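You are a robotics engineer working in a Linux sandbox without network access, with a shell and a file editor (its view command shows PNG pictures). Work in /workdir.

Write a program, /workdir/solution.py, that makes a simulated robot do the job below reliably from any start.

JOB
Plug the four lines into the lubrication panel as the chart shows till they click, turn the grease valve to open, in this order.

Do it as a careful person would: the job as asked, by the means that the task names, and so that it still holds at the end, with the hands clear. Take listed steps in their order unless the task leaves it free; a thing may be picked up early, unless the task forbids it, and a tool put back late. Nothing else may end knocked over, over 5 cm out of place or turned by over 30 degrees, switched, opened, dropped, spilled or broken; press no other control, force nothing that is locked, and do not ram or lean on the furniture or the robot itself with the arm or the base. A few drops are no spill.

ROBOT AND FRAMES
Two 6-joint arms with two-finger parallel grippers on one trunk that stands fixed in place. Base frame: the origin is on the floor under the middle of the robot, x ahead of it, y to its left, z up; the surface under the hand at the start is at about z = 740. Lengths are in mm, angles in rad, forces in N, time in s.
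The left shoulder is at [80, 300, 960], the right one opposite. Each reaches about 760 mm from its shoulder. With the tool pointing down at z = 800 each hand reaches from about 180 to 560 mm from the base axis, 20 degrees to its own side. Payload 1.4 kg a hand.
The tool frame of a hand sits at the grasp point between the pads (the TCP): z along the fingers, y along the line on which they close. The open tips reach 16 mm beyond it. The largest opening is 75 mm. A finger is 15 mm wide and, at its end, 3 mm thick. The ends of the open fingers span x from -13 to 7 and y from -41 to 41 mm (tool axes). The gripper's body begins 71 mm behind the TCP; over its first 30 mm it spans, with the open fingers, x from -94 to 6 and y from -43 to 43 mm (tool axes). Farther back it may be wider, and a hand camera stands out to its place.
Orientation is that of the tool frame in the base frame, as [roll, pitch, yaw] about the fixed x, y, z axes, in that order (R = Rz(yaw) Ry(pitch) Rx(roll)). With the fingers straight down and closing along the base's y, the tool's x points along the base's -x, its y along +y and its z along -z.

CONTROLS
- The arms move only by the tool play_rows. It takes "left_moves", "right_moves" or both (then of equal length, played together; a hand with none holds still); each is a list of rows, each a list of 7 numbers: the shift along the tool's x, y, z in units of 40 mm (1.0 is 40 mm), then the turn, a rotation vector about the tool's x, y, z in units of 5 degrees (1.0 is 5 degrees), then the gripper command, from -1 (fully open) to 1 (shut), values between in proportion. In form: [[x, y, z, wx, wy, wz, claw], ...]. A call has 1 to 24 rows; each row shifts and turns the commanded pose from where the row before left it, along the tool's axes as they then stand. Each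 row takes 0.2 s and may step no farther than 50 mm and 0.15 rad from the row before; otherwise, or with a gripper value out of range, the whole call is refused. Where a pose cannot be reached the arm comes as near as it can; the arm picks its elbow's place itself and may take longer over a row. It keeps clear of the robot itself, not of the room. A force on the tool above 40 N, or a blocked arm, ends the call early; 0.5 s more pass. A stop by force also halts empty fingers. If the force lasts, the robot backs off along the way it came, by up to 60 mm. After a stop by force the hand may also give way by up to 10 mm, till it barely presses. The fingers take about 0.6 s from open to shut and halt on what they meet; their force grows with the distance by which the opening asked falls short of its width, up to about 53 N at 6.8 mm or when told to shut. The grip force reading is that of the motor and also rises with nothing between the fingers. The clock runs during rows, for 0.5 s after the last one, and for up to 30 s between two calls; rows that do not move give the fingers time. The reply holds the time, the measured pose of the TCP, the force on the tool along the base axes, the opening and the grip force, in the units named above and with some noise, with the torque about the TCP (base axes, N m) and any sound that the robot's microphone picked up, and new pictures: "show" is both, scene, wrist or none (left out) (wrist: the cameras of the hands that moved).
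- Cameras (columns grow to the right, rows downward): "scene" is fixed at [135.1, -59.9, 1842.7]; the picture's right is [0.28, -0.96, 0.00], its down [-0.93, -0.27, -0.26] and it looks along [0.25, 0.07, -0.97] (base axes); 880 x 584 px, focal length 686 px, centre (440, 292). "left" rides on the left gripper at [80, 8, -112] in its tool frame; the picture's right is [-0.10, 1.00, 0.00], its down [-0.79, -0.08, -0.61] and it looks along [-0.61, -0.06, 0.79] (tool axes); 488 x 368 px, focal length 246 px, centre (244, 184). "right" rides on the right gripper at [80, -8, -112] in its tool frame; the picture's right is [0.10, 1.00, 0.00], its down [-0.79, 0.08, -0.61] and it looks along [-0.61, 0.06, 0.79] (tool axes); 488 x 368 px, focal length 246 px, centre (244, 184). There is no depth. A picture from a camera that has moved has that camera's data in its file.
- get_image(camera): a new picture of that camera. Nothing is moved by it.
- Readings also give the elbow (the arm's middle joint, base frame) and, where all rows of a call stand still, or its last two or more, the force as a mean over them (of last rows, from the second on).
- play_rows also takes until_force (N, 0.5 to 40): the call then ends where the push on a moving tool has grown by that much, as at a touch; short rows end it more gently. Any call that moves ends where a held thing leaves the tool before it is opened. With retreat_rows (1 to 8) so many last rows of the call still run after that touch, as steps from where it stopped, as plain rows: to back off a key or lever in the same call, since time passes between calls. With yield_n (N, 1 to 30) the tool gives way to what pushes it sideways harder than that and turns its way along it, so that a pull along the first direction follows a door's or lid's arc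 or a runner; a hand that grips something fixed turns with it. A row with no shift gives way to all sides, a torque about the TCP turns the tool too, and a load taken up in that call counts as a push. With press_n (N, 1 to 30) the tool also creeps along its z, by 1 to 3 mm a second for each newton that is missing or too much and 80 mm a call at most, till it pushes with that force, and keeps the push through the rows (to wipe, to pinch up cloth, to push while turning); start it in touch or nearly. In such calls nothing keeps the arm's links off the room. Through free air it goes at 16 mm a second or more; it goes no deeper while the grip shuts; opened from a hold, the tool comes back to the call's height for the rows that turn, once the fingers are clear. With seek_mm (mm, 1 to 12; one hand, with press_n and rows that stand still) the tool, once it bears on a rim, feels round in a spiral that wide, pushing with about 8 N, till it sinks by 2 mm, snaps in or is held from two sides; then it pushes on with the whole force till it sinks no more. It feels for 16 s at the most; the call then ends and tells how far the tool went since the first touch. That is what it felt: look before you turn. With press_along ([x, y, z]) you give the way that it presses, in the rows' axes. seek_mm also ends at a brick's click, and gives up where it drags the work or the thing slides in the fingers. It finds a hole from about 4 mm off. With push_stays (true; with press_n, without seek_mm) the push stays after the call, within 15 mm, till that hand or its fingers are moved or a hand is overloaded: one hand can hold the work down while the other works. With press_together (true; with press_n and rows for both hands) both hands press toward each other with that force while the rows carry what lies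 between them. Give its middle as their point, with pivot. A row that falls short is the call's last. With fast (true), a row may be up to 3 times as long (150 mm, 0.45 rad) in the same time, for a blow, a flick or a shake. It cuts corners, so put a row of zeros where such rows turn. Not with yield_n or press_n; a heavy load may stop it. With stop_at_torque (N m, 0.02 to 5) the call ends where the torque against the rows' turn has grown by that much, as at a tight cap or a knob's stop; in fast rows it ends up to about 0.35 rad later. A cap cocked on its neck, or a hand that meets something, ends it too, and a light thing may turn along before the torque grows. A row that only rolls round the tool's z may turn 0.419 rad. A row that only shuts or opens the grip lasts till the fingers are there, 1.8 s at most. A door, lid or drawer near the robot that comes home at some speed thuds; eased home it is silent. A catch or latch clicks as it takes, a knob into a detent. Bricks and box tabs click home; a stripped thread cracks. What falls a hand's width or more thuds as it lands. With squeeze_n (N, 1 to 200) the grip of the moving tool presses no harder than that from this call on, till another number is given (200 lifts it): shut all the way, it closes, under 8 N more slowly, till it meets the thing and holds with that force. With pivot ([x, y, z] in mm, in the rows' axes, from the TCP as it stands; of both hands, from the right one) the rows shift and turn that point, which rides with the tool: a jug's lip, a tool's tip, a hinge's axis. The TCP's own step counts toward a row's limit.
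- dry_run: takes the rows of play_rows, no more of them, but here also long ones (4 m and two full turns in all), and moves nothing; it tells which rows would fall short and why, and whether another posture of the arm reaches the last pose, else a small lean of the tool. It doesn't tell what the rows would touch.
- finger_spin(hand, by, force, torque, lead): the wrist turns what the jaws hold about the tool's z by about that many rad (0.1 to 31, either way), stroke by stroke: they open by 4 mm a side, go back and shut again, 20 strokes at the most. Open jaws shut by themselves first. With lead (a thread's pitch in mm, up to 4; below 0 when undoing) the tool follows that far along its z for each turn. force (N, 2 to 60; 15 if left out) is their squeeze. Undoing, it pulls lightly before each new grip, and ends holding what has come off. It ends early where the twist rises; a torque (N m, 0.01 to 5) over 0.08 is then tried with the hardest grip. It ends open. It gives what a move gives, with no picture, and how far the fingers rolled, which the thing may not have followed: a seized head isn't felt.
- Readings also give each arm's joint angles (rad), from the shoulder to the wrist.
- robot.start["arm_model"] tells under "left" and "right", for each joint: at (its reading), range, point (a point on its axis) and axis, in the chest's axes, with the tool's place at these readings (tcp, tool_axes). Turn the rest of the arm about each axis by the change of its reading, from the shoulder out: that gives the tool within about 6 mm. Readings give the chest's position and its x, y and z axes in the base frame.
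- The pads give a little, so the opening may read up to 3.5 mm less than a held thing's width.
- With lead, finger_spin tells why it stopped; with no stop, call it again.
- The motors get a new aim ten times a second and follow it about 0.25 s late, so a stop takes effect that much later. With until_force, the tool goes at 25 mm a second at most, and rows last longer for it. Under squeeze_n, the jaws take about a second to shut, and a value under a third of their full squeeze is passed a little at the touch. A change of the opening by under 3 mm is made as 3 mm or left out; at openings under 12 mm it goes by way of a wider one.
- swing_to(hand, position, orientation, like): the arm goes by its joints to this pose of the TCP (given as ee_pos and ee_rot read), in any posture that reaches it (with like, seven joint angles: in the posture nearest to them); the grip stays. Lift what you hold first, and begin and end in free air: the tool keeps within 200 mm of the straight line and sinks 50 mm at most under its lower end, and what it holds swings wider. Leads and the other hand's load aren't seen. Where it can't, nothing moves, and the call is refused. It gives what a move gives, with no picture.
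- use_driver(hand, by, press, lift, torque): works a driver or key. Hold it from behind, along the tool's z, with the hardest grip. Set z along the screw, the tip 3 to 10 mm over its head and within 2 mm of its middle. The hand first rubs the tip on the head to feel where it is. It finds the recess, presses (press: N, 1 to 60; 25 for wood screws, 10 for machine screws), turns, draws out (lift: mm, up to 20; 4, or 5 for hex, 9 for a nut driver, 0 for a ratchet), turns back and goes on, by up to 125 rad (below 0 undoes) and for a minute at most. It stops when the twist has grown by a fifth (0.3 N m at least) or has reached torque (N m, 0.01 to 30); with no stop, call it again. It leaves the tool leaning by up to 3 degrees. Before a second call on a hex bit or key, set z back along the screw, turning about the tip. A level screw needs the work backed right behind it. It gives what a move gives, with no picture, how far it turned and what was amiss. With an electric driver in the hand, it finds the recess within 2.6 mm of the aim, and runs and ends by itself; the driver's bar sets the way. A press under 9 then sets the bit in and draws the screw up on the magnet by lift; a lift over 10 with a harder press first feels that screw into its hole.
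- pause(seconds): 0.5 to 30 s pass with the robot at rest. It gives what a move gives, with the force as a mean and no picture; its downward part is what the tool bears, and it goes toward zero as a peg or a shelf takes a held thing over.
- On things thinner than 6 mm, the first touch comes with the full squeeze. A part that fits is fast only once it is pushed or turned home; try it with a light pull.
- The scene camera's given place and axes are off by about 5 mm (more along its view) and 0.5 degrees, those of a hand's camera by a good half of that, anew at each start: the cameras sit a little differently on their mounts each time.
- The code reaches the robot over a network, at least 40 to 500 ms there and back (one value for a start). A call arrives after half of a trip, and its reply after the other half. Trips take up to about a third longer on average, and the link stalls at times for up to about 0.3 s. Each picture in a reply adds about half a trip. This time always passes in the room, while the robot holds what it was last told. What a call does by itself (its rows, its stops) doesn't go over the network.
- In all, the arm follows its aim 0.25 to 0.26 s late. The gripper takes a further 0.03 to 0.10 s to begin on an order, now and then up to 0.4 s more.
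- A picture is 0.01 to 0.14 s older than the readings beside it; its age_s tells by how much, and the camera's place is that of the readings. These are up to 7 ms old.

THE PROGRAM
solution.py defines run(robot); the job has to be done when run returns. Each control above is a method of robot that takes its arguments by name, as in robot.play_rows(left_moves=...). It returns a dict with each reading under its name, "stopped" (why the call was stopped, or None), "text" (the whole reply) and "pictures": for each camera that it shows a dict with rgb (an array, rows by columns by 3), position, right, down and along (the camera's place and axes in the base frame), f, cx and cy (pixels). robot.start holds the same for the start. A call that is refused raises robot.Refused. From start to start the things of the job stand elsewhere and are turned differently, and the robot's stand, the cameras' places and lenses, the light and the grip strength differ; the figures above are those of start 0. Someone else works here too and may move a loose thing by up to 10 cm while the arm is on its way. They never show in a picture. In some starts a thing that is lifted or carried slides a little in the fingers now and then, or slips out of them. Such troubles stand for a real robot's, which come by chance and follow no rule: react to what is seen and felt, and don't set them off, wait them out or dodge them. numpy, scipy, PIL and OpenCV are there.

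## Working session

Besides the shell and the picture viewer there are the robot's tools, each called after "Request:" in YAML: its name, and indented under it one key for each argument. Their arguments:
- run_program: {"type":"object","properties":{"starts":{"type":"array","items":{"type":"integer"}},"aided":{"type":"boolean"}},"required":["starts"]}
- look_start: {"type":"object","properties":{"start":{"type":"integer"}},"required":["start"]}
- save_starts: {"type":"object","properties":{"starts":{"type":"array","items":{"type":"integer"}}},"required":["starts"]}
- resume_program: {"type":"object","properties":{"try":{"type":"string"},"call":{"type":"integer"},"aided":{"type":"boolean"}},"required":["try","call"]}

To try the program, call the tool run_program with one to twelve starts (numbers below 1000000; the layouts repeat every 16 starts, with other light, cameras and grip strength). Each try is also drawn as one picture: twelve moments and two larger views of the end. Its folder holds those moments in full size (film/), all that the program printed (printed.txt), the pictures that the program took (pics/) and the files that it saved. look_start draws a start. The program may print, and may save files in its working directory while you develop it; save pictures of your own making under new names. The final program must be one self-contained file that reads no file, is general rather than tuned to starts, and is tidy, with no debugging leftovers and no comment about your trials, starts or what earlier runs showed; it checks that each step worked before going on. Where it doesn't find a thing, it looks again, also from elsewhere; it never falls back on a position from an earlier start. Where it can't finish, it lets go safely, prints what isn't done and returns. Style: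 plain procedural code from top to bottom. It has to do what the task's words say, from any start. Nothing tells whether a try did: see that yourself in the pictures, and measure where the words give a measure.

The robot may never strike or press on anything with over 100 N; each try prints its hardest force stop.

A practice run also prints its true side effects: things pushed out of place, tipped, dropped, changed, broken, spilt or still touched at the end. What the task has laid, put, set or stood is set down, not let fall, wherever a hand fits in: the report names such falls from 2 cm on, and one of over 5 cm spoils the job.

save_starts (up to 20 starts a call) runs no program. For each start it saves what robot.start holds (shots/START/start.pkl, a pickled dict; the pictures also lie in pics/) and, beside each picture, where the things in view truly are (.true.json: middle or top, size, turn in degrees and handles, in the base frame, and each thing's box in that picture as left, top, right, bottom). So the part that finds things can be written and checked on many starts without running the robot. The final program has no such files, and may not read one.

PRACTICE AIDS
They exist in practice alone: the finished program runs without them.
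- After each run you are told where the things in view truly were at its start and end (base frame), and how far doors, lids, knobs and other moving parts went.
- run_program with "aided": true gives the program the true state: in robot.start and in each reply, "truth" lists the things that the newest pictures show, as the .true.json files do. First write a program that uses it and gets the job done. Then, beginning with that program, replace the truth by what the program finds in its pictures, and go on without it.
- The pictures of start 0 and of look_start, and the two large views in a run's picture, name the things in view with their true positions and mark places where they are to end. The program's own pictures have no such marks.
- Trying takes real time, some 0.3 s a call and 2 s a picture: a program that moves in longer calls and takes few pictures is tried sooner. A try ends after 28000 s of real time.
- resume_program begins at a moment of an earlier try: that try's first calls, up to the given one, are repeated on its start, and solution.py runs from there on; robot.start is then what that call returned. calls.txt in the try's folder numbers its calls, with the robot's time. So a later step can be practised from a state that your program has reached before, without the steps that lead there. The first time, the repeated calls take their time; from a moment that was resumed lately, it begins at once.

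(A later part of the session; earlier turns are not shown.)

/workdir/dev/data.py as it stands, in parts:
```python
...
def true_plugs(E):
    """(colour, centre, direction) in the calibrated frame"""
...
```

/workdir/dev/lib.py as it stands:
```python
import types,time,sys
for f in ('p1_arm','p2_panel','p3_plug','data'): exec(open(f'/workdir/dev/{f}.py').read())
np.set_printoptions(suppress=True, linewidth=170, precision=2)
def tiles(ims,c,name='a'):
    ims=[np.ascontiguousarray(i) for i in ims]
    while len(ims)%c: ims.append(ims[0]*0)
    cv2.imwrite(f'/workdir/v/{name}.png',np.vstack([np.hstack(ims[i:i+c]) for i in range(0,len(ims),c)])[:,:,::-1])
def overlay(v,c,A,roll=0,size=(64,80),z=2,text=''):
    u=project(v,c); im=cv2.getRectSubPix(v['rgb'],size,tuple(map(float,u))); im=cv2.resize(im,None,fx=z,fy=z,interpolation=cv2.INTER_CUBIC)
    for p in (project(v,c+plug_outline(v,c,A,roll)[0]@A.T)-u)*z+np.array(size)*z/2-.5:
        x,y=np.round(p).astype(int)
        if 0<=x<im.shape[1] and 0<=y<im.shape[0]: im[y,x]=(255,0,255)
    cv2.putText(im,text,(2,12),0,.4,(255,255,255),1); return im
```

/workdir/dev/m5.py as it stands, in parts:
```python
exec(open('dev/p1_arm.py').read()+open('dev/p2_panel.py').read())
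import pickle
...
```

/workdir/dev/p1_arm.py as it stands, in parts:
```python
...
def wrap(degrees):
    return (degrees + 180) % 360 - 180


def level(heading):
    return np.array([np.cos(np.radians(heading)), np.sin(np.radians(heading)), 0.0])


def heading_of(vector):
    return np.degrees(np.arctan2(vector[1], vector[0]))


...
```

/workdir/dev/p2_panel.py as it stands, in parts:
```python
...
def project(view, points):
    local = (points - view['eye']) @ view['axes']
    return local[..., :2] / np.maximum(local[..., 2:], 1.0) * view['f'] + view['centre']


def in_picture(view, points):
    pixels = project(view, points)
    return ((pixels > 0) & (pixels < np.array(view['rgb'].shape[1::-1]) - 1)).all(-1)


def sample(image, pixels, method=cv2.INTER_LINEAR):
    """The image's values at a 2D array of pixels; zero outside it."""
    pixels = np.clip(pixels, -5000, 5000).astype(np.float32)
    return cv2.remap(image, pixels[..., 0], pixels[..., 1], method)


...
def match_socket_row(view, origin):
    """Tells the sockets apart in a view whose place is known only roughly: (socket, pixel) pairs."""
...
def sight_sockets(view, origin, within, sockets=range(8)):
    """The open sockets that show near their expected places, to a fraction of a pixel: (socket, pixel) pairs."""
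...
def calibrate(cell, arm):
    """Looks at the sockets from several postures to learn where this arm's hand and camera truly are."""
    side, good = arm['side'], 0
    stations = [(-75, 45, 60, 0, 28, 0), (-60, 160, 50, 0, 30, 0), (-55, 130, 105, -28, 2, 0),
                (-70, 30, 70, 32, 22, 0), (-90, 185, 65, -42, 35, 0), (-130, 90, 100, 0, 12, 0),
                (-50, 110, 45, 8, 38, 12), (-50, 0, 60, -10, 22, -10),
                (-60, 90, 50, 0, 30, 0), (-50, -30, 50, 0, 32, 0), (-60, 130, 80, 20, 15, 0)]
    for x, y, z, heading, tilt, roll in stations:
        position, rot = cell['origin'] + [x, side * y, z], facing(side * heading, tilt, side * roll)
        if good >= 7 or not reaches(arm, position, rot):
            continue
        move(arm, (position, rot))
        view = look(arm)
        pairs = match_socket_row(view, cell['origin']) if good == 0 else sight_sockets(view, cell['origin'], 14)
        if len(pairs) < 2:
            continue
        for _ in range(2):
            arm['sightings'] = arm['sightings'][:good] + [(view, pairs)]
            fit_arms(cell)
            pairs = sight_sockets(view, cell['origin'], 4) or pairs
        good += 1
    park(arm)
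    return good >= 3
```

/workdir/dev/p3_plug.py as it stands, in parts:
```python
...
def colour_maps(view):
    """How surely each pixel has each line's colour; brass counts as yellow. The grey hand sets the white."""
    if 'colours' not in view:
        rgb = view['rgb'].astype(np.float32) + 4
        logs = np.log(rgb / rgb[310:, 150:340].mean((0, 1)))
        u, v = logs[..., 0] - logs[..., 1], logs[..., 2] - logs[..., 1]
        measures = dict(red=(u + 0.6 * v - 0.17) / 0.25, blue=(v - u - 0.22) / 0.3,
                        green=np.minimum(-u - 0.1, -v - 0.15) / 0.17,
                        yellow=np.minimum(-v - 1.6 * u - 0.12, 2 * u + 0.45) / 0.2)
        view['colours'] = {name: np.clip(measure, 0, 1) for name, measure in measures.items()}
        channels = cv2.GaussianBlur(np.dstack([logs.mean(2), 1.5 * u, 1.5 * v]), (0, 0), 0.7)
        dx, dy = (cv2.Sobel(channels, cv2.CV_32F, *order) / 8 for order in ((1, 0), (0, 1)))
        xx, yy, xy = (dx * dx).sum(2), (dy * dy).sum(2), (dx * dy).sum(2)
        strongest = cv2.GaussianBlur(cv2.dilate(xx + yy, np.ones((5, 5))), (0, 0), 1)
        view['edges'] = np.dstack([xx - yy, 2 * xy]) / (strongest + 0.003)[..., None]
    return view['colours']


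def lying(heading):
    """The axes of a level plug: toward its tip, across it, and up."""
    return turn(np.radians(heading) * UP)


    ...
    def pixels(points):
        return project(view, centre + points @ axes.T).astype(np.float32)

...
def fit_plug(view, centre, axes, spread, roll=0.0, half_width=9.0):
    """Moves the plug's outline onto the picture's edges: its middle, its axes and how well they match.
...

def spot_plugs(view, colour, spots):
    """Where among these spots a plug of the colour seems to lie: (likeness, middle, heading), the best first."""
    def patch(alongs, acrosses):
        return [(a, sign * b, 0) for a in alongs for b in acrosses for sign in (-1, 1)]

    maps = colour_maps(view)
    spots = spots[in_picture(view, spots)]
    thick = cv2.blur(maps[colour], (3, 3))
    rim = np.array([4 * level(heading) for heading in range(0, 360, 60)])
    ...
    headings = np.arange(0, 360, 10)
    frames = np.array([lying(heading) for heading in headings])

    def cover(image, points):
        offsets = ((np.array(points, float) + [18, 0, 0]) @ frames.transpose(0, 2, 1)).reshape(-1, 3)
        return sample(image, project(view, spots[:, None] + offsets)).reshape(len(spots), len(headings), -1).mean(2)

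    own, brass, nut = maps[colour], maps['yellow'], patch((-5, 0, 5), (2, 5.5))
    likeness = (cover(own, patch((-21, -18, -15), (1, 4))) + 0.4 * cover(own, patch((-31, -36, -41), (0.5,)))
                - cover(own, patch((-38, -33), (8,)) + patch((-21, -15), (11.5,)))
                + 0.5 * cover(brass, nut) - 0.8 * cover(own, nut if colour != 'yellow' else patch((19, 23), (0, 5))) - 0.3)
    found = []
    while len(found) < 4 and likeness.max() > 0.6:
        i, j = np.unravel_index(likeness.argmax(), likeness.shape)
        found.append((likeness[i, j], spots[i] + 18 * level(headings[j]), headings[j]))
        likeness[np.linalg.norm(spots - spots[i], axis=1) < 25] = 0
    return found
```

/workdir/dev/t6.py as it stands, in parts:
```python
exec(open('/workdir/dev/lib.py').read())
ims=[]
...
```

View /workdir/v/a.png

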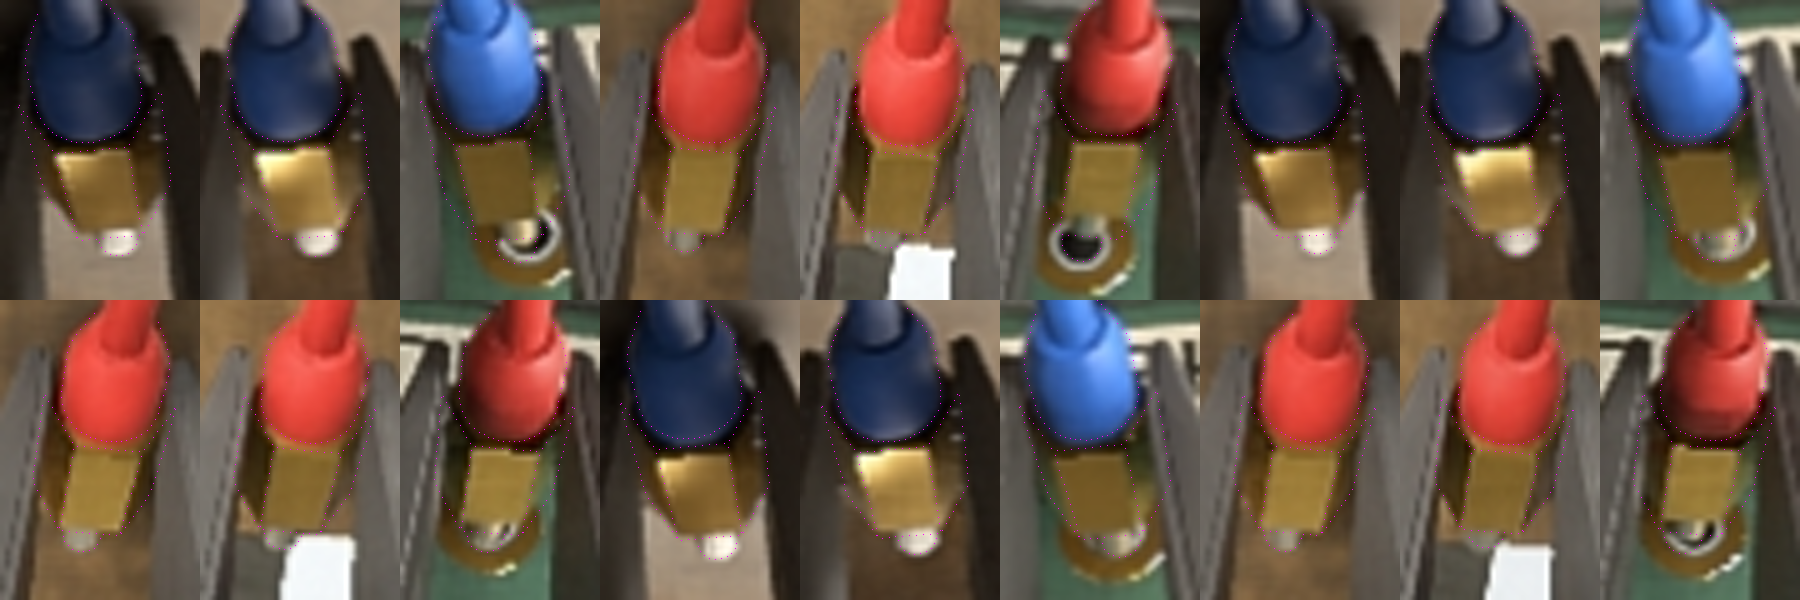

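```bash
cd /workdir; cat > dev/t7.py <<'E'
exec(open('/workdir/dev/lib.py').read())
ims=[]
for s in range(16):
    L,E=rc(s); o=E['origin']
    sc=.35
    ys=np.arange(750,-750,-1/sc); xs=np.arange(640,120,-1/sc)
    Y,X=np.meshgrid(ys,xs); P=np.stack([X,Y,0*X+E['table']],-1)
    V=[v for v in L if v['tag']=='survey']
    k=np.argmin([np.abs(np.abs(Y-v['eye'][1])-110)+1e4*~in_picture(v,P) for v in V],0)
    im=np.take_along_axis(np.array([sample(v['rgb'],project(v,P)) for v in V]),k[None,...,None],0)[0].copy()
    px=lambda p:(int((750-p[1])*sc),int((640-p[0])*sc))
    for y in(600,500,-500,-600): cv2.line(im,px([640,y]),px([120,y]),(255,0,255),1)
    cv2.line(im,px([o[0]-250,750]),px([o[0]-250,-750]),(255,0,255),1)
    g=np.mgrid[o[0]-300:o[0]+120:2.5,-620:620:2.5].reshape(2,-1).T
    g=g[(g[:,0]<o[0]-4)|(np.abs(g[:,1]-o[1])>285)]; g=np.c_[g,np.full(len(g),E['table']+7)]
    T=true_plugs(E); t0=time.time(); out=[]
    for col in('red','blue','green','yellow'):
        best=[0,0]; false=[]
        tp=[t for t in T if t[0]==col]
        for v in V:
            for l,c,h in spot_plugs(v,col,g):
                d=[np.linalg.norm(c-t[1]) + abs(wrap(h-heading_of(t[2])))/3 for t in tp]
                c2,A,m=fit_plug(v,c,lying(h),(3,2,.01,.01,6))
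                if min(d)<22: best[np.argmin(d)]=max(best[np.argmin(d)],l+1j*m,key=lambda z:z.real)
                elif l>.8: false.append('%.2f/%.2f@%d'%(l,m,min(d)))
        out.append(col[0]+' '+' '.join('%.2f/%.2f'%(b.real,b.imag) for b in best)+(' F'+str(false) if false else ''))
    print(s,' | '.join(out))
    cv2.putText(im,'%d'%s,(4,16),0,.55,(0,255,255),2)
    ims.append(im)
tiles(ims,4)
E
time python3 dev/t7.py
```

```text
0 r 1.57/0.52 1.38/0.47 F['0.87/0.12@123', '0.86/0.09@120', '0.86/0.18@185', '0.86/0.09@226', '0.84/0.09@264'] | b 1.14/0.24 1.60/0.46 F['0.81/0.10@106', '1.06/0.15@451'] | g 1.60/0.48 1.59/0.51 F['0.84/0.10@132'] | y 1.60/0.42 1.60/0.49 F['1.23/0.35@224', '1.20/0.19@223', '1.14/0.36@109', '1.40/0.20@77', '1.33/0.25@187', '1.17/0.27@249', '1.07/0.17@281', '1.04/0.35@151', '0.99/0.29@176', '0.99/0.22@286']Traceback (most recent call last):
  File "/workdir/dev/t7.py", line 21, in <module>
    for l,c,h in spot_plugs(v,col,g):
                 ~~~~~~~~~~^^^^^^^^^
  File "<string>", line 94, in spot_plugs
  File "<string>", line 41, in sample
cv2.error: OpenCV(4.12.0) /io/opencv/modules/imgproc/src/imgwarp.cpp:1713: error: (-215:Assertion failed) dst.cols < SHRT_MAX && dst.rows < SHRT_MAX && src.cols < SHRT_MAX && src.rows < SHRT_MAX in function 'remap'


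real	0m5.283s
user	0m5.150s
sys	0m0.247s
```

View /workdir/v/a.png

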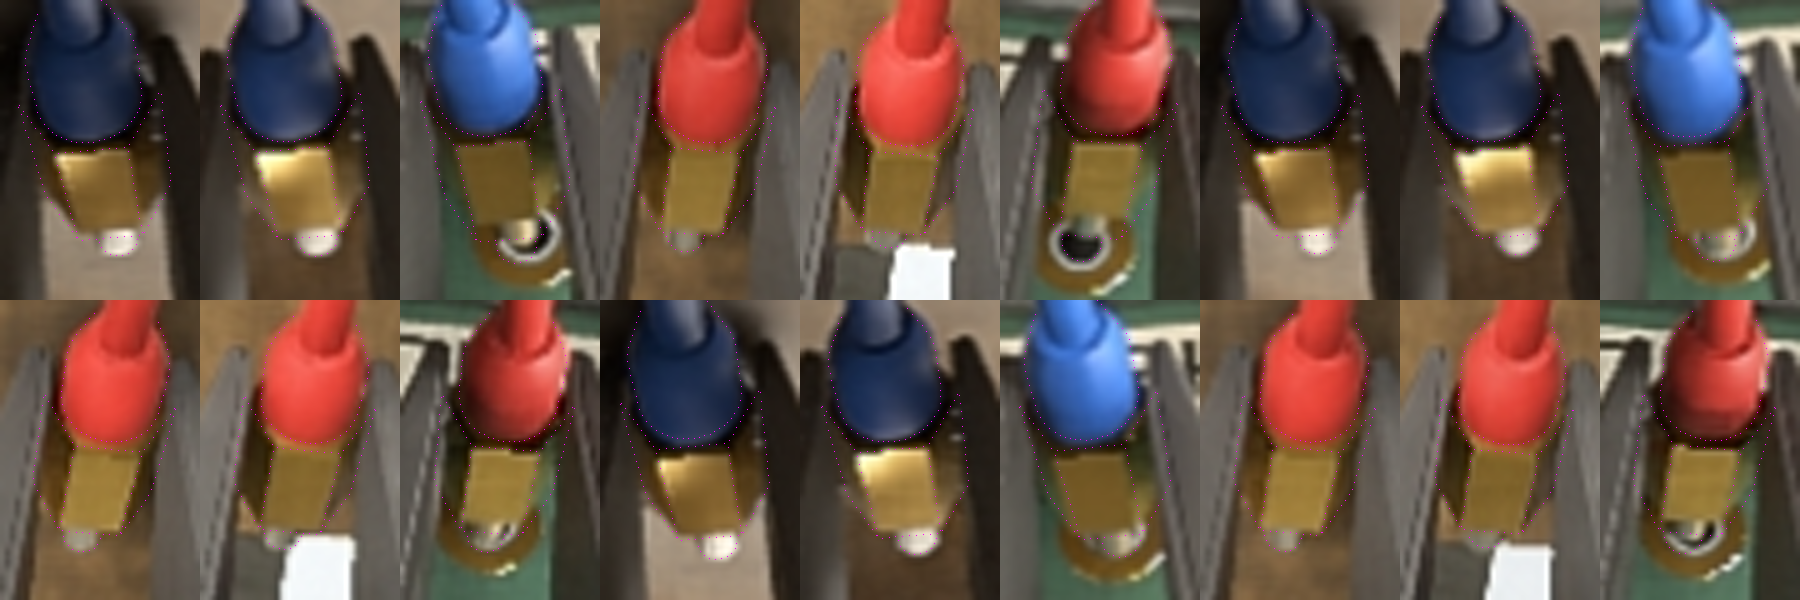

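```bash
cd /workdir; python3 - <<'E'
s=open('dev/p2_panel.py').read()
s=s.replace("""    return cv2.remap(image, pixels[..., 0], pixels[..., 1], method)
""","""    return np.concatenate([cv2.remap(image, part[..., 0], part[..., 1], method)
                           for part in np.split(pixels, range(30000, len(pixels), 30000))])
""")
s=s.replace("""        pairs = match_socket_row(view, cell['origin']) if good == 0 else sight_sockets(view, cell['origin'], 14)
""","""        pairs = (sight_sockets(view, cell['origin'], 14 if good > 2 else 22) if good
                 else match_socket_row(view, cell['origin']))
""")
open('dev/p2_panel.py','w').write(s)
E
cat > dev/t8.py <<'E'
exec(open('/workdir/dev/lib.py').read())
ims=[]
for s,k in ((0,0),(0,2),(1,1),(5,1),(6,2),(9,0),(13,2),(7,0)):
    L,E=rc(s); v=[v for v in L if v['tag']=='survey'][k]
    m=colour_maps(v)
    im=(m['red'][...,None]*[255,0,0]+m['green'][...,None]*[0,255,0]+m['blue'][...,None]*[60,60,255]+m['yellow'][...,None]*[255,255,0]).clip(0,255).astype(np.uint8)
    ims+=[v['rgb'][20:300],im[20:300]]
tiles(ims,4)
E
python3 dev/t8.py
```

```text
(no output)
```

View /workdir/v/a.png

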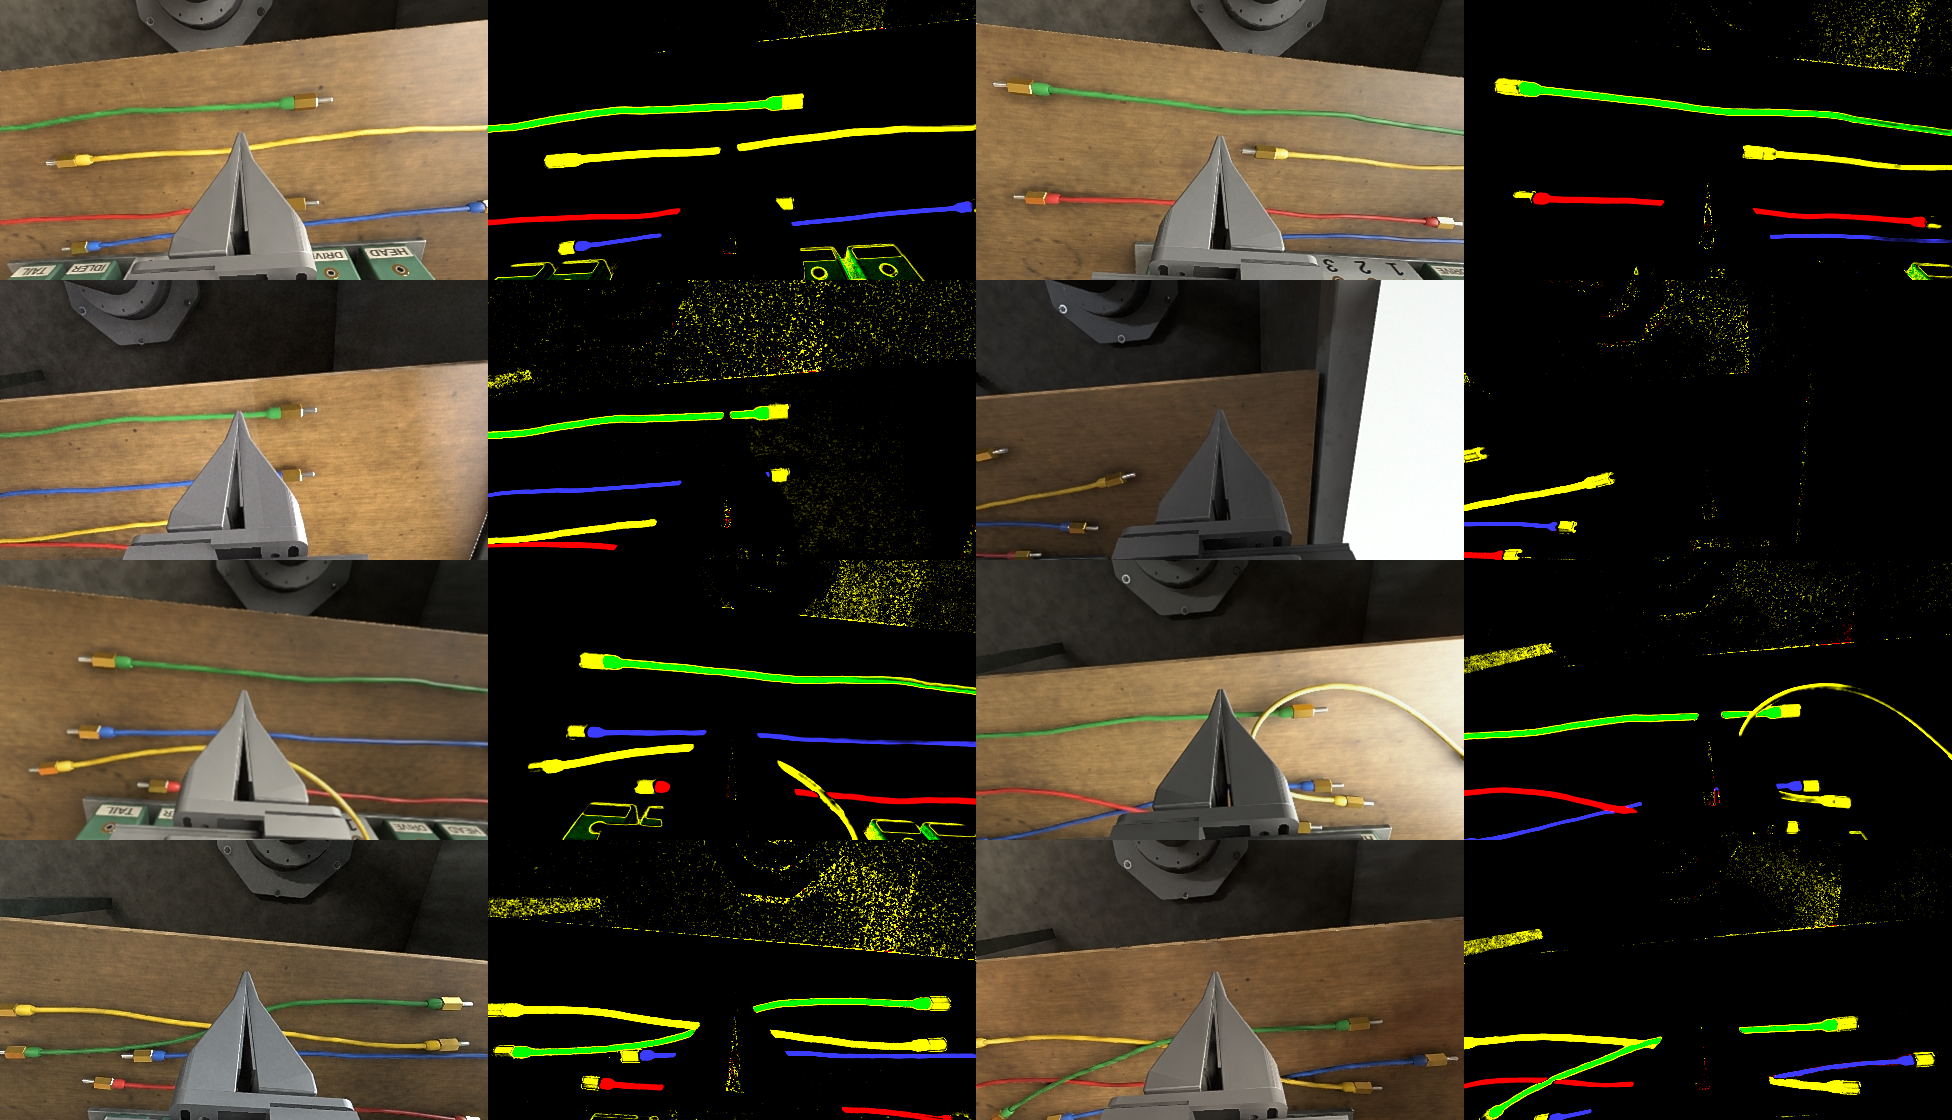

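```bash
cd /workdir; python3 - <<'E'
s=open('dev/p3_plug.py').read()
s=s.replace("""        view['colours'] = {name: np.clip(measure, 0, 1) for name, measure in measures.items()}
""","""        view['colours'] = {name: np.clip(measure, 0, 1) for name, measure in measures.items()}
        view['colours']['yellow'] *= 1 - cv2.dilate(view['colours']['green'], np.ones((5, 5)))
""")
s=s.replace("""    likeness = (cover(own, patch((-21, -18, -15), (1, 4))) + 0.4 * cover(own, patch((-31, -36, -41), (0.5,)))
""","""    likeness = (cover(own, patch((-21, -18, -15), (1, 4))) + 0.8 * cover(own, patch((-31, -36, -41, -46), (0.5,)))
""").replace("patch((19, 23), (0, 5))) - 0.3)","patch((19, 23), (0, 5))) - 0.7)")
open('dev/p3_plug.py','w').write(s)
s=open('dev/t7.py').read()
s=s.replace("spot_plugs(v,col,g)","spot_plugs(v,col,g[np.linalg.norm(g-v['eye'],axis=1)<420])").replace("elif l>.8:","elif l+m>1.25:")
open('dev/t7.py','w').write(s)
E
time python3 dev/t7.py
```

```text
0 r 1.57/0.52 1.38/0.47 | b 1.13/0.24 1.58/0.45 | g 1.60/0.48 1.59/0.51 | y 1.60/0.42 1.60/0.49 F['1.22/0.34@218', '1.20/0.19@223', '1.13/0.36@109', '1.40/0.20@77', '1.33/0.25@187', '1.10/0.33@261']
1 r 1.57/0.47 0.00/0.00 F['1.04/0.31@284'] | b 0.00/0.00 1.42/0.55 F['1.07/0.21@484'] | g 1.58/0.43 0.00/0.00 F['1.60/0.49@570'] | y 1.39/0.23 1.55/0.37 F['1.41/0.21@264', '1.13/0.40@142', '1.48/0.33@144', '1.17/0.33@171', '1.06/0.21@259', '1.27/0.29@109', '1.20/0.27@148', '1.15/0.40@269']
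2 r 1.60/0.44 1.36/0.50 F['0.88/0.39@278'] | b 1.54/0.36 1.55/0.47 | g 1.59/0.43 1.60/0.46 | y 1.60/0.49 1.57/0.45 F['1.58/0.22@32', '1.52/0.22@168', '1.35/0.23@229', '1.36/0.37@179', '1.36/0.46@276', '1.21/0.48@237', '1.34/0.39@159', '1.06/0.50@277', '1.03/0.42@208', '1.00/0.42@125']
3 r 1.28/0.56 0.00/0.00 | b 1.27/0.53 0.00/0.00 | g 1.58/0.45 1.59/0.61 | y 0.00/0.00 1.38/0.32 F['1.49/0.37@202', '1.05/0.28@177', '1.41/0.39@189', '1.12/0.38@154', '1.06/0.20@211', '1.53/0.33@143', '0.98/0.27@122']
4 r 1.60/0.46 1.54/0.52 | b 1.33/0.45 1.41/0.53 | g 1.51/0.42 1.53/0.48 | y 1.60/0.50 1.58/0.48 F['1.27/0.33@191', '1.20/0.41@59', '1.09/0.35@114', '1.25/0.23@266', '1.16/0.35@152', '1.00/0.37@147', '0.92/0.33@189']
5 r 0.00/0.00 0.00/0.00 F['1.06/0.22@225', '1.04/0.22@225'] | b 1.45/0.37 1.55/0.53 | g 1.60/0.28 1.35/0.48 | y 1.60/0.50 1.59/0.48 F['1.50/0.33@110', '1.46/0.23@224', '1.24/0.22@119', '1.17/0.35@181', '1.11/0.23@129', '1.11/0.36@67', '1.45/0.36@255', '1.40/0.27@123', '1.19/0.32@201', '1.40/0.27@103', '1.05/0.23@123']
6 r 1.57/0.24 1.29/0.51 F['1.31/0.27@172', '1.30/0.24@232', '1.17/0.24@226'] | b 1.59/0.50 1.55/0.55 | g 1.59/0.54 1.59/0.61 | y 0.00/0.00 1.55/0.36 F['1.52/0.32@129', '1.42/0.33@240', '1.38/0.36@271', '1.32/0.27@210', '1.42/0.32@234', '1.29/0.22@233', '1.20/0.27@151', '1.47/0.24@60', '1.25/0.37@273', '1.19/0.32@228', '1.11/0.39@87']
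7 r 0.71/0.35 1.32/0.54 | b 1.59/0.51 0.00/0.00 | g 1.60/0.42 1.33/0.13 | y 1.43/0.36 1.60/0.54 F['1.55/0.14@28', '1.46/0.19@148', '1.32/0.29@278', '1.43/0.20@210', '1.38/0.21@91', '1.38/0.27@57', '1.25/0.26@174', '1.32/0.38@248', '1.27/0.22@134', '1.27/0.26@276']
8 r 1.56/0.44 1.52/0.23 F['1.11/0.31@237', '0.99/0.26@226', '1.02/0.32@229'] | b 1.57/0.30 1.47/0.48 | g 1.57/0.46 1.60/0.55 | y 1.58/0.51 1.58/0.48 F['1.48/0.29@126', '1.48/0.33@168', '1.25/0.29@179', '1.34/0.36@181', '1.21/0.30@73', '1.20/0.19@128', '1.45/0.36@244', '1.43/0.32@35', '1.29/0.33@186', '1.16/0.36@133', '1.14/0.27@125', '1.13/0.27@70']
9 r 0.98/0.10 1.58/0.35 F['1.00/0.25@202'] | b 1.57/0.33 1.52/0.35 | g 1.19/0.43 1.58/0.47 | y 1.46/0.43 0.00/0.00 F['1.05/0.31@121', '1.19/0.23@145', '1.08/0.30@155', '1.06/0.30@147']
10 r 1.55/0.46 1.55/0.54 | b 1.45/0.17 1.40/0.50 | g 1.49/0.41 1.59/0.48 | y 1.60/0.51 1.59/0.46 F['1.23/0.42@90', '1.21/0.30@179', '1.08/0.34@258', '1.37/0.31@142', '1.23/0.29@201', '1.16/0.31@141', '1.02/0.27@123']
11 r 1.57/0.45 1.46/0.48 | b 1.23/0.55 1.39/0.44 | g 1.59/0.57 1.60/0.57 | y 1.58/0.50 1.56/0.45 F['1.48/0.42@244', '1.39/0.32@240', '1.49/0.22@72', '1.20/0.37@110', '1.14/0.38@270', '1.13/0.32@182', '1.40/0.43@84', '1.10/0.48@139', '1.07/0.27@259', '1.03/0.37@257', '1.09/0.27@114']
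12 r 0.00/0.00 1.47/0.47 | b 1.52/0.30 1.50/0.51 | g 1.59/0.44 1.27/0.40 | y 1.59/0.39 1.46/0.32 F['1.48/0.32@246', '1.39/0.17@203', '1.48/0.18@55', '1.44/0.24@212', '1.21/0.28@189', '1.21/0.26@158', '1.37/0.20@138', '1.33/0.38@193', '1.08/0.37@259', '1.08/0.33@195', '0.87/0.38@24']
13 r 1.06/0.10 1.54/0.41 F['1.03/0.24@248', '1.05/0.25@242'] | b 1.59/0.59 1.58/0.42 | g 1.57/0.45 1.41/0.49 F['1.03/0.24@259', '1.08/0.27@248', '1.07/0.26@279'] | y 1.58/0.39 1.58/0.31 F['1.34/0.44@81', '1.21/0.16@204', '1.20/0.40@241', '1.18/0.34@180', '1.44/0.13@249', '1.36/0.12@268', '1.36/0.14@49', '1.28/0.15@221', '1.26/0.29@250', '1.24/0.20@179']
14 r 1.60/0.56 1.42/0.49 F['1.04/0.22@191'] | b 1.46/0.17 1.36/0.54 | g 1.60/0.46 1.60/0.56 | y 0.00/0.00 1.57/0.51 F['1.33/0.30@266', '1.25/0.13@238', '1.23/0.38@210', '1.47/0.22@98', '1.44/0.33@193', '1.21/0.35@231', '1.13/0.34@178', '1.01/0.38@137', '1.00/0.30@165', '0.97/0.36@196']
15 r 0.00/0.00 1.60/0.47 | b 0.00/0.00 0.83/0.34 | g 1.57/0.46 1.20/0.46 | y 1.54/0.28 1.49/0.42 F['1.40/0.31@224', '1.19/0.22@256', '1.15/0.20@280', '1.52/0.36@128', '1.32/0.29@224', '1.15/0.37@195', '1.49/0.17@81']
real	0m57.988s
user	0m53.188s
sys	0m1.709s
```

View /workdir/v/a.png

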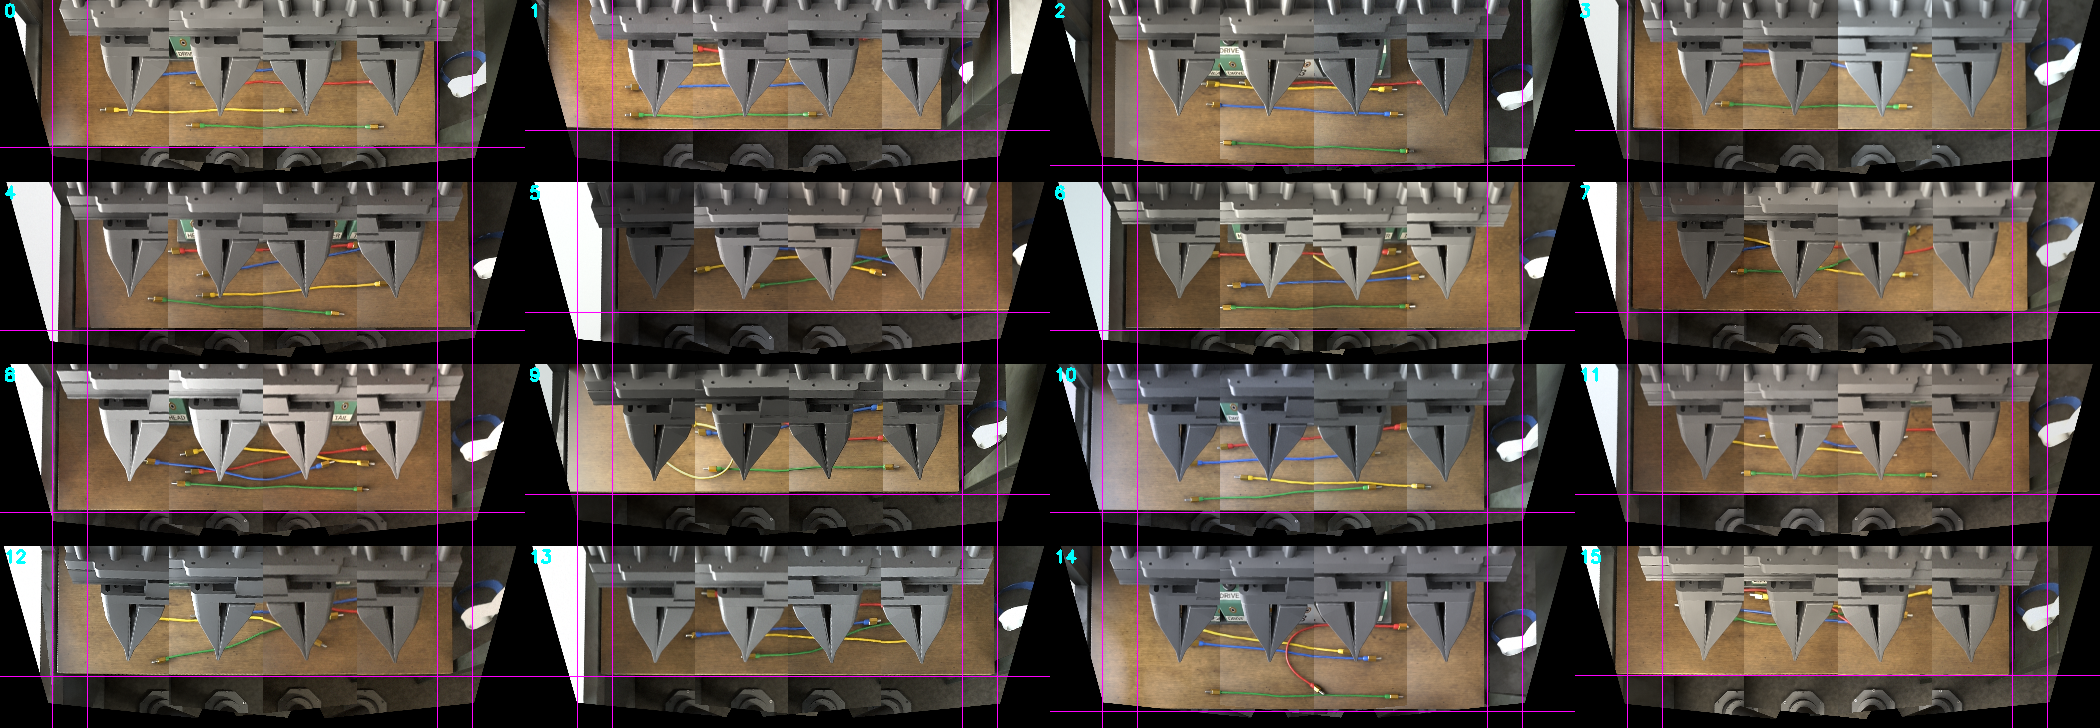

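```bash
cd /workdir
python3 - <<'E'
s=open('dev/p3_plug.py').read()
a=s.index("        view['colours'] = {name"); b=s.index("        channels = cv2")
s=s[:a]+"""        measures['yellow'] *= cv2.dilate(measures['green'], np.ones((5, 5))) < 0.7
        view['colours'] = {'brass': np.clip(measures['yellow'], 0, 1)}
        for name, measure in measures.items():
            peak = np.maximum(cv2.dilate(cv2.blur(measure, (3, 3)), np.ones((5, 5))), 1.3)
            view['colours'][name] = np.clip(2.5 * measure / peak - 0.5, 0, 1)
"""+s[b:]
a=s.index("def spot_plugs")
s=s[:a]+'''def hand_shape(opening):
    """Points on the fingers, the gripper's body and the camera, in the tool's axes."""
    half = opening / 2
    levels = [(16, -8, 7, half + 3), (-8, -30, 6, half + 6), (-35, -55, 6, half + 14), (-60, -80, 6, half + 22),
              (-71, -94, 6, 45), (-101, -94, 6, 45), (-92, 60, 100, 28), (-132, 60, 100, 28)]
    return np.array([[[x, side * width, z] for x in (front, (front + back) / 2, back) for side in (-1, 0, 1)]
                     for z, front, back, width in levels], float)


def shows(view, points):
    """Which of the points lie in the picture and not behind the hand."""
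    if 'clear' not in view:
        view['clear'] = np.ones(view['rgb'].shape[:2], np.float32)
        position, rot = view['tool']
        shape = hand_shape(view['width'])[:6]
        for side in (-1, 1):
            finger = shape[:, shape[0, :, 1] * side >= 0].copy()
            finger[:4, :, 1] = side * np.maximum(np.abs(finger[:4, :, 1]), view['width'] / 2)
            for slab in zip(finger, finger[1:]):
                pixels = project(view, position + np.concatenate(slab) @ rot.T).clip(-2000, 2000).astype(np.int32)
                cv2.fillConvexPoly(view['clear'], cv2.convexHull(pixels), 0)
    return sample(view['clear'], project(view, points)) > 0.9


def spot_plugs(view, colour, spots):
    """Where among these spots a plug of the colour seems to lie: (likeness, middle, heading), the best first."""
    def patch(alongs, acrosses):
        return [(a + 18, sign * b) for a in alongs for b in acrosses for sign in (-1, 1)]

    maps = colour_maps(view)
    rim = np.array([3.5 * level(heading) for heading in range(0, 360, 60)])
    spots = spots[sample(maps[colour], project(view, spots[:, None] + rim)).mean(1) > 0.6]
    if len(spots) == 0:
        return []
    headings = np.arange(0, 360, 10)
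    along = np.array([level(heading) for heading in headings])
    across = np.cross(along, (spots - view['eye'])[:, None])
    across /= np.linalg.norm(across, axis=2, keepdims=True)

    def cover(image, points):
        return np.mean([sample(image, project(view, spots[:, None] + a * along + b * across)) for a, b in points], 0)

    own, nut = maps[colour], patch((-5, 0, 5), (2, 5.5))
    likeness = (cover(own, patch((-20, -17.5, -15), (1.5, 4.2))) + 0.6 * cover(own, patch((-31, -36, -41, -46), (0.5,)))
                - cover(own, patch((-38, -33), (6.5,)) + patch((-21, -15), (10,))) + 0.5 * cover(maps['brass'], nut)
                - 0.8 * cover(own, nut if colour != 'yellow' else patch((17, 21, 25), (1, 4))) - 0.5)
    likeness *= shows(view, spots[:, None] + 24 * along) & shows(view, spots[:, None] + 38 * along)
    found = []
    while len(found) < 4 and likeness.max() > 0.8:
        i, j = np.unravel_index(likeness.argmax(), likeness.shape)
        found.append((likeness[i, j], spots[i] + 18 * along[j], headings[j]))
        likeness[np.linalg.norm(spots - spots[i], axis=1) < 25] = 0
    return found
'''
open('dev/p3_plug.py','w').write(s)
E
cat > dev/t7.py <<'E'
exec(open('/workdir/dev/lib.py').read())
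ims=[];TR=[]
for s in range(16):
    L,E=rc(s); o=E['origin']
    V=[v for v in L if v['tag']=='survey']
    g=np.mgrid[o[0]-260:o[0]+120:2.5,o[1]-560:o[1]+560:2.5].reshape(2,-1).T
    g=g[(g[:,0]<o[0]-4)|(np.abs(g[:,1]-o[1])>285)]; g=np.c_[g,np.full(len(g),E['table']+7)]
    T=true_plugs(E); out=[]
    for col in('red','blue','green','yellow'):
        best=[0,0]; false=[]
        tp=[t for t in T if t[0]==col]
        for v in V:
            for l,c,h in spot_plugs(v,col,g[(np.linalg.norm(g-v['eye'],axis=1)<400)&in_picture(v,g)]):
                d=[np.linalg.norm(c-t[1]) + abs(wrap(h-heading_of(t[2])))/3 for t in tp]
                c2,A,m=fit_plug(v,c,lying(h),(3,2,.01,.01,6))
                if min(d)<22: best[np.argmin(d)]=max(best[np.argmin(d)],l+m); TR.append((l,m))
                elif l+m>1.3: false.append('%.2f/%.2f'%(l,m)); ims.append(overlay(v,c2,A,size=(80,64),text='%d%s %.2f %.2f'%(s,col[0],l,m)))
        out.append(col[0]+' '+' '.join('%.2f'%b for b in best)+(' F'+','.join(false) if false else ''))
    print(s,' | '.join(out))
print(np.percentile(TR,[2,10,50,90],axis=0))
tiles(ims[:48],12)
E
time python3 dev/t7.py
```

```text
0 r 2.07 1.82 | b 0.00 2.00 | g 2.08 2.06 | y 2.02 2.08 F1.06/0.28,1.06/0.32,1.05/0.32,1.09/0.27,1.06/0.27,0.98/0.36
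1 r 1.94 0.00 | b 0.00 1.87 | g 2.08 0.00 F1.57/0.49 | y 0.00 0.00 F1.06/0.33,0.99/0.33
2 r 2.02 1.83 | b 1.92 2.02 | g 1.99 2.05 | y 2.06 1.98 F1.33/0.22,1.09/0.29,1.02/0.43,1.14/0.30,1.14/0.32,1.06/0.30,1.07/0.31,0.96/0.42,0.97/0.38
3 r 1.84 0.00 | b 1.65 0.00 | g 2.01 2.10 | y 0.00 1.83 F1.02/0.33,0.98/0.40,0.96/0.38
4 r 2.03 2.02 | b 1.70 1.82 | g 1.91 2.01 | y 2.01 2.05 F1.02/0.33,0.99/0.35,1.07/0.38
5 r 0.00 0.00 | b 0.00 2.05 | g 2.12 0.00 | y 2.09 2.05 F1.23/0.23,1.10/0.38,1.05/0.31,1.29/0.26,1.20/0.27,1.06/0.28
6 r 1.77 1.86 | b 2.08 2.05 | g 2.13 2.18 | y 0.00 1.82 F1.21/0.16,1.19/0.39,1.24/0.31,1.19/0.32,1.15/0.37,1.18/0.40,1.12/0.40,1.07/0.32,1.02/0.28
7 r 0.00 0.00 | b 2.02 0.00 | g 1.97 0.00 | y 1.89 2.12 F1.14/0.22,1.11/0.25,1.09/0.27,1.12/0.32,1.12/0.30,1.06/0.28
8 r 2.00 1.93 | b 1.83 1.93 | g 2.00 2.09 | y 2.01 2.04 F1.43/0.32,1.06/0.27,1.01/0.31,1.08/0.29,1.31/0.36,1.15/0.33,1.11/0.33,1.14/0.27,1.06/0.27,1.04/0.31
9 r 0.00 1.90 | b 1.84 0.00 | g 1.66 2.03 | y 1.94 0.00 F1.08/0.32
10 r 1.94 2.06 | b 1.69 0.00 | g 1.79 2.03 | y 2.08 2.00 F1.03/0.34,0.97/0.36,1.07/0.27
11 r 1.85 1.96 | b 1.73 1.80 | g 2.09 2.15 | y 2.05 2.01 F1.20/0.41,1.07/0.30,1.19/0.22,1.06/0.28,1.02/0.32,1.10/0.29,0.99/0.42,0.90/0.41
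12 r 0.00 1.86 | b 0.00 1.96 | g 1.99 1.69 | y 1.98 1.44 F1.16/0.32,1.16/0.22,1.12/0.23,1.17/0.39,1.15/0.35,1.08/0.28
13 r 0.00 1.95 | b 2.15 2.02 | g 1.98 1.78 | y 1.90 0.00 F1.14/0.44,1.05/0.33,1.02/0.32,0.99/0.36,1.14/0.28,1.13/0.19,1.09/0.21,1.02/0.29
14 r 2.12 1.92 | b 1.75 1.80 | g 2.02 2.16 | y 0.00 2.03 F1.06/0.32,1.05/0.33,1.03/0.39,1.20/0.22,1.06/0.31,1.04/0.30,1.04/0.28
15 r 0.00 2.04 | b 0.00 0.00 | g 1.92 1.61 | y 0.00 2.00 F1.06/0.32
[[1.01 0.24]
 [1.22 0.36]
 [1.48 0.47]
 [1.57 0.55]]
real	0m29.422s
user	0m28.367s
sys	0m0.744s
```

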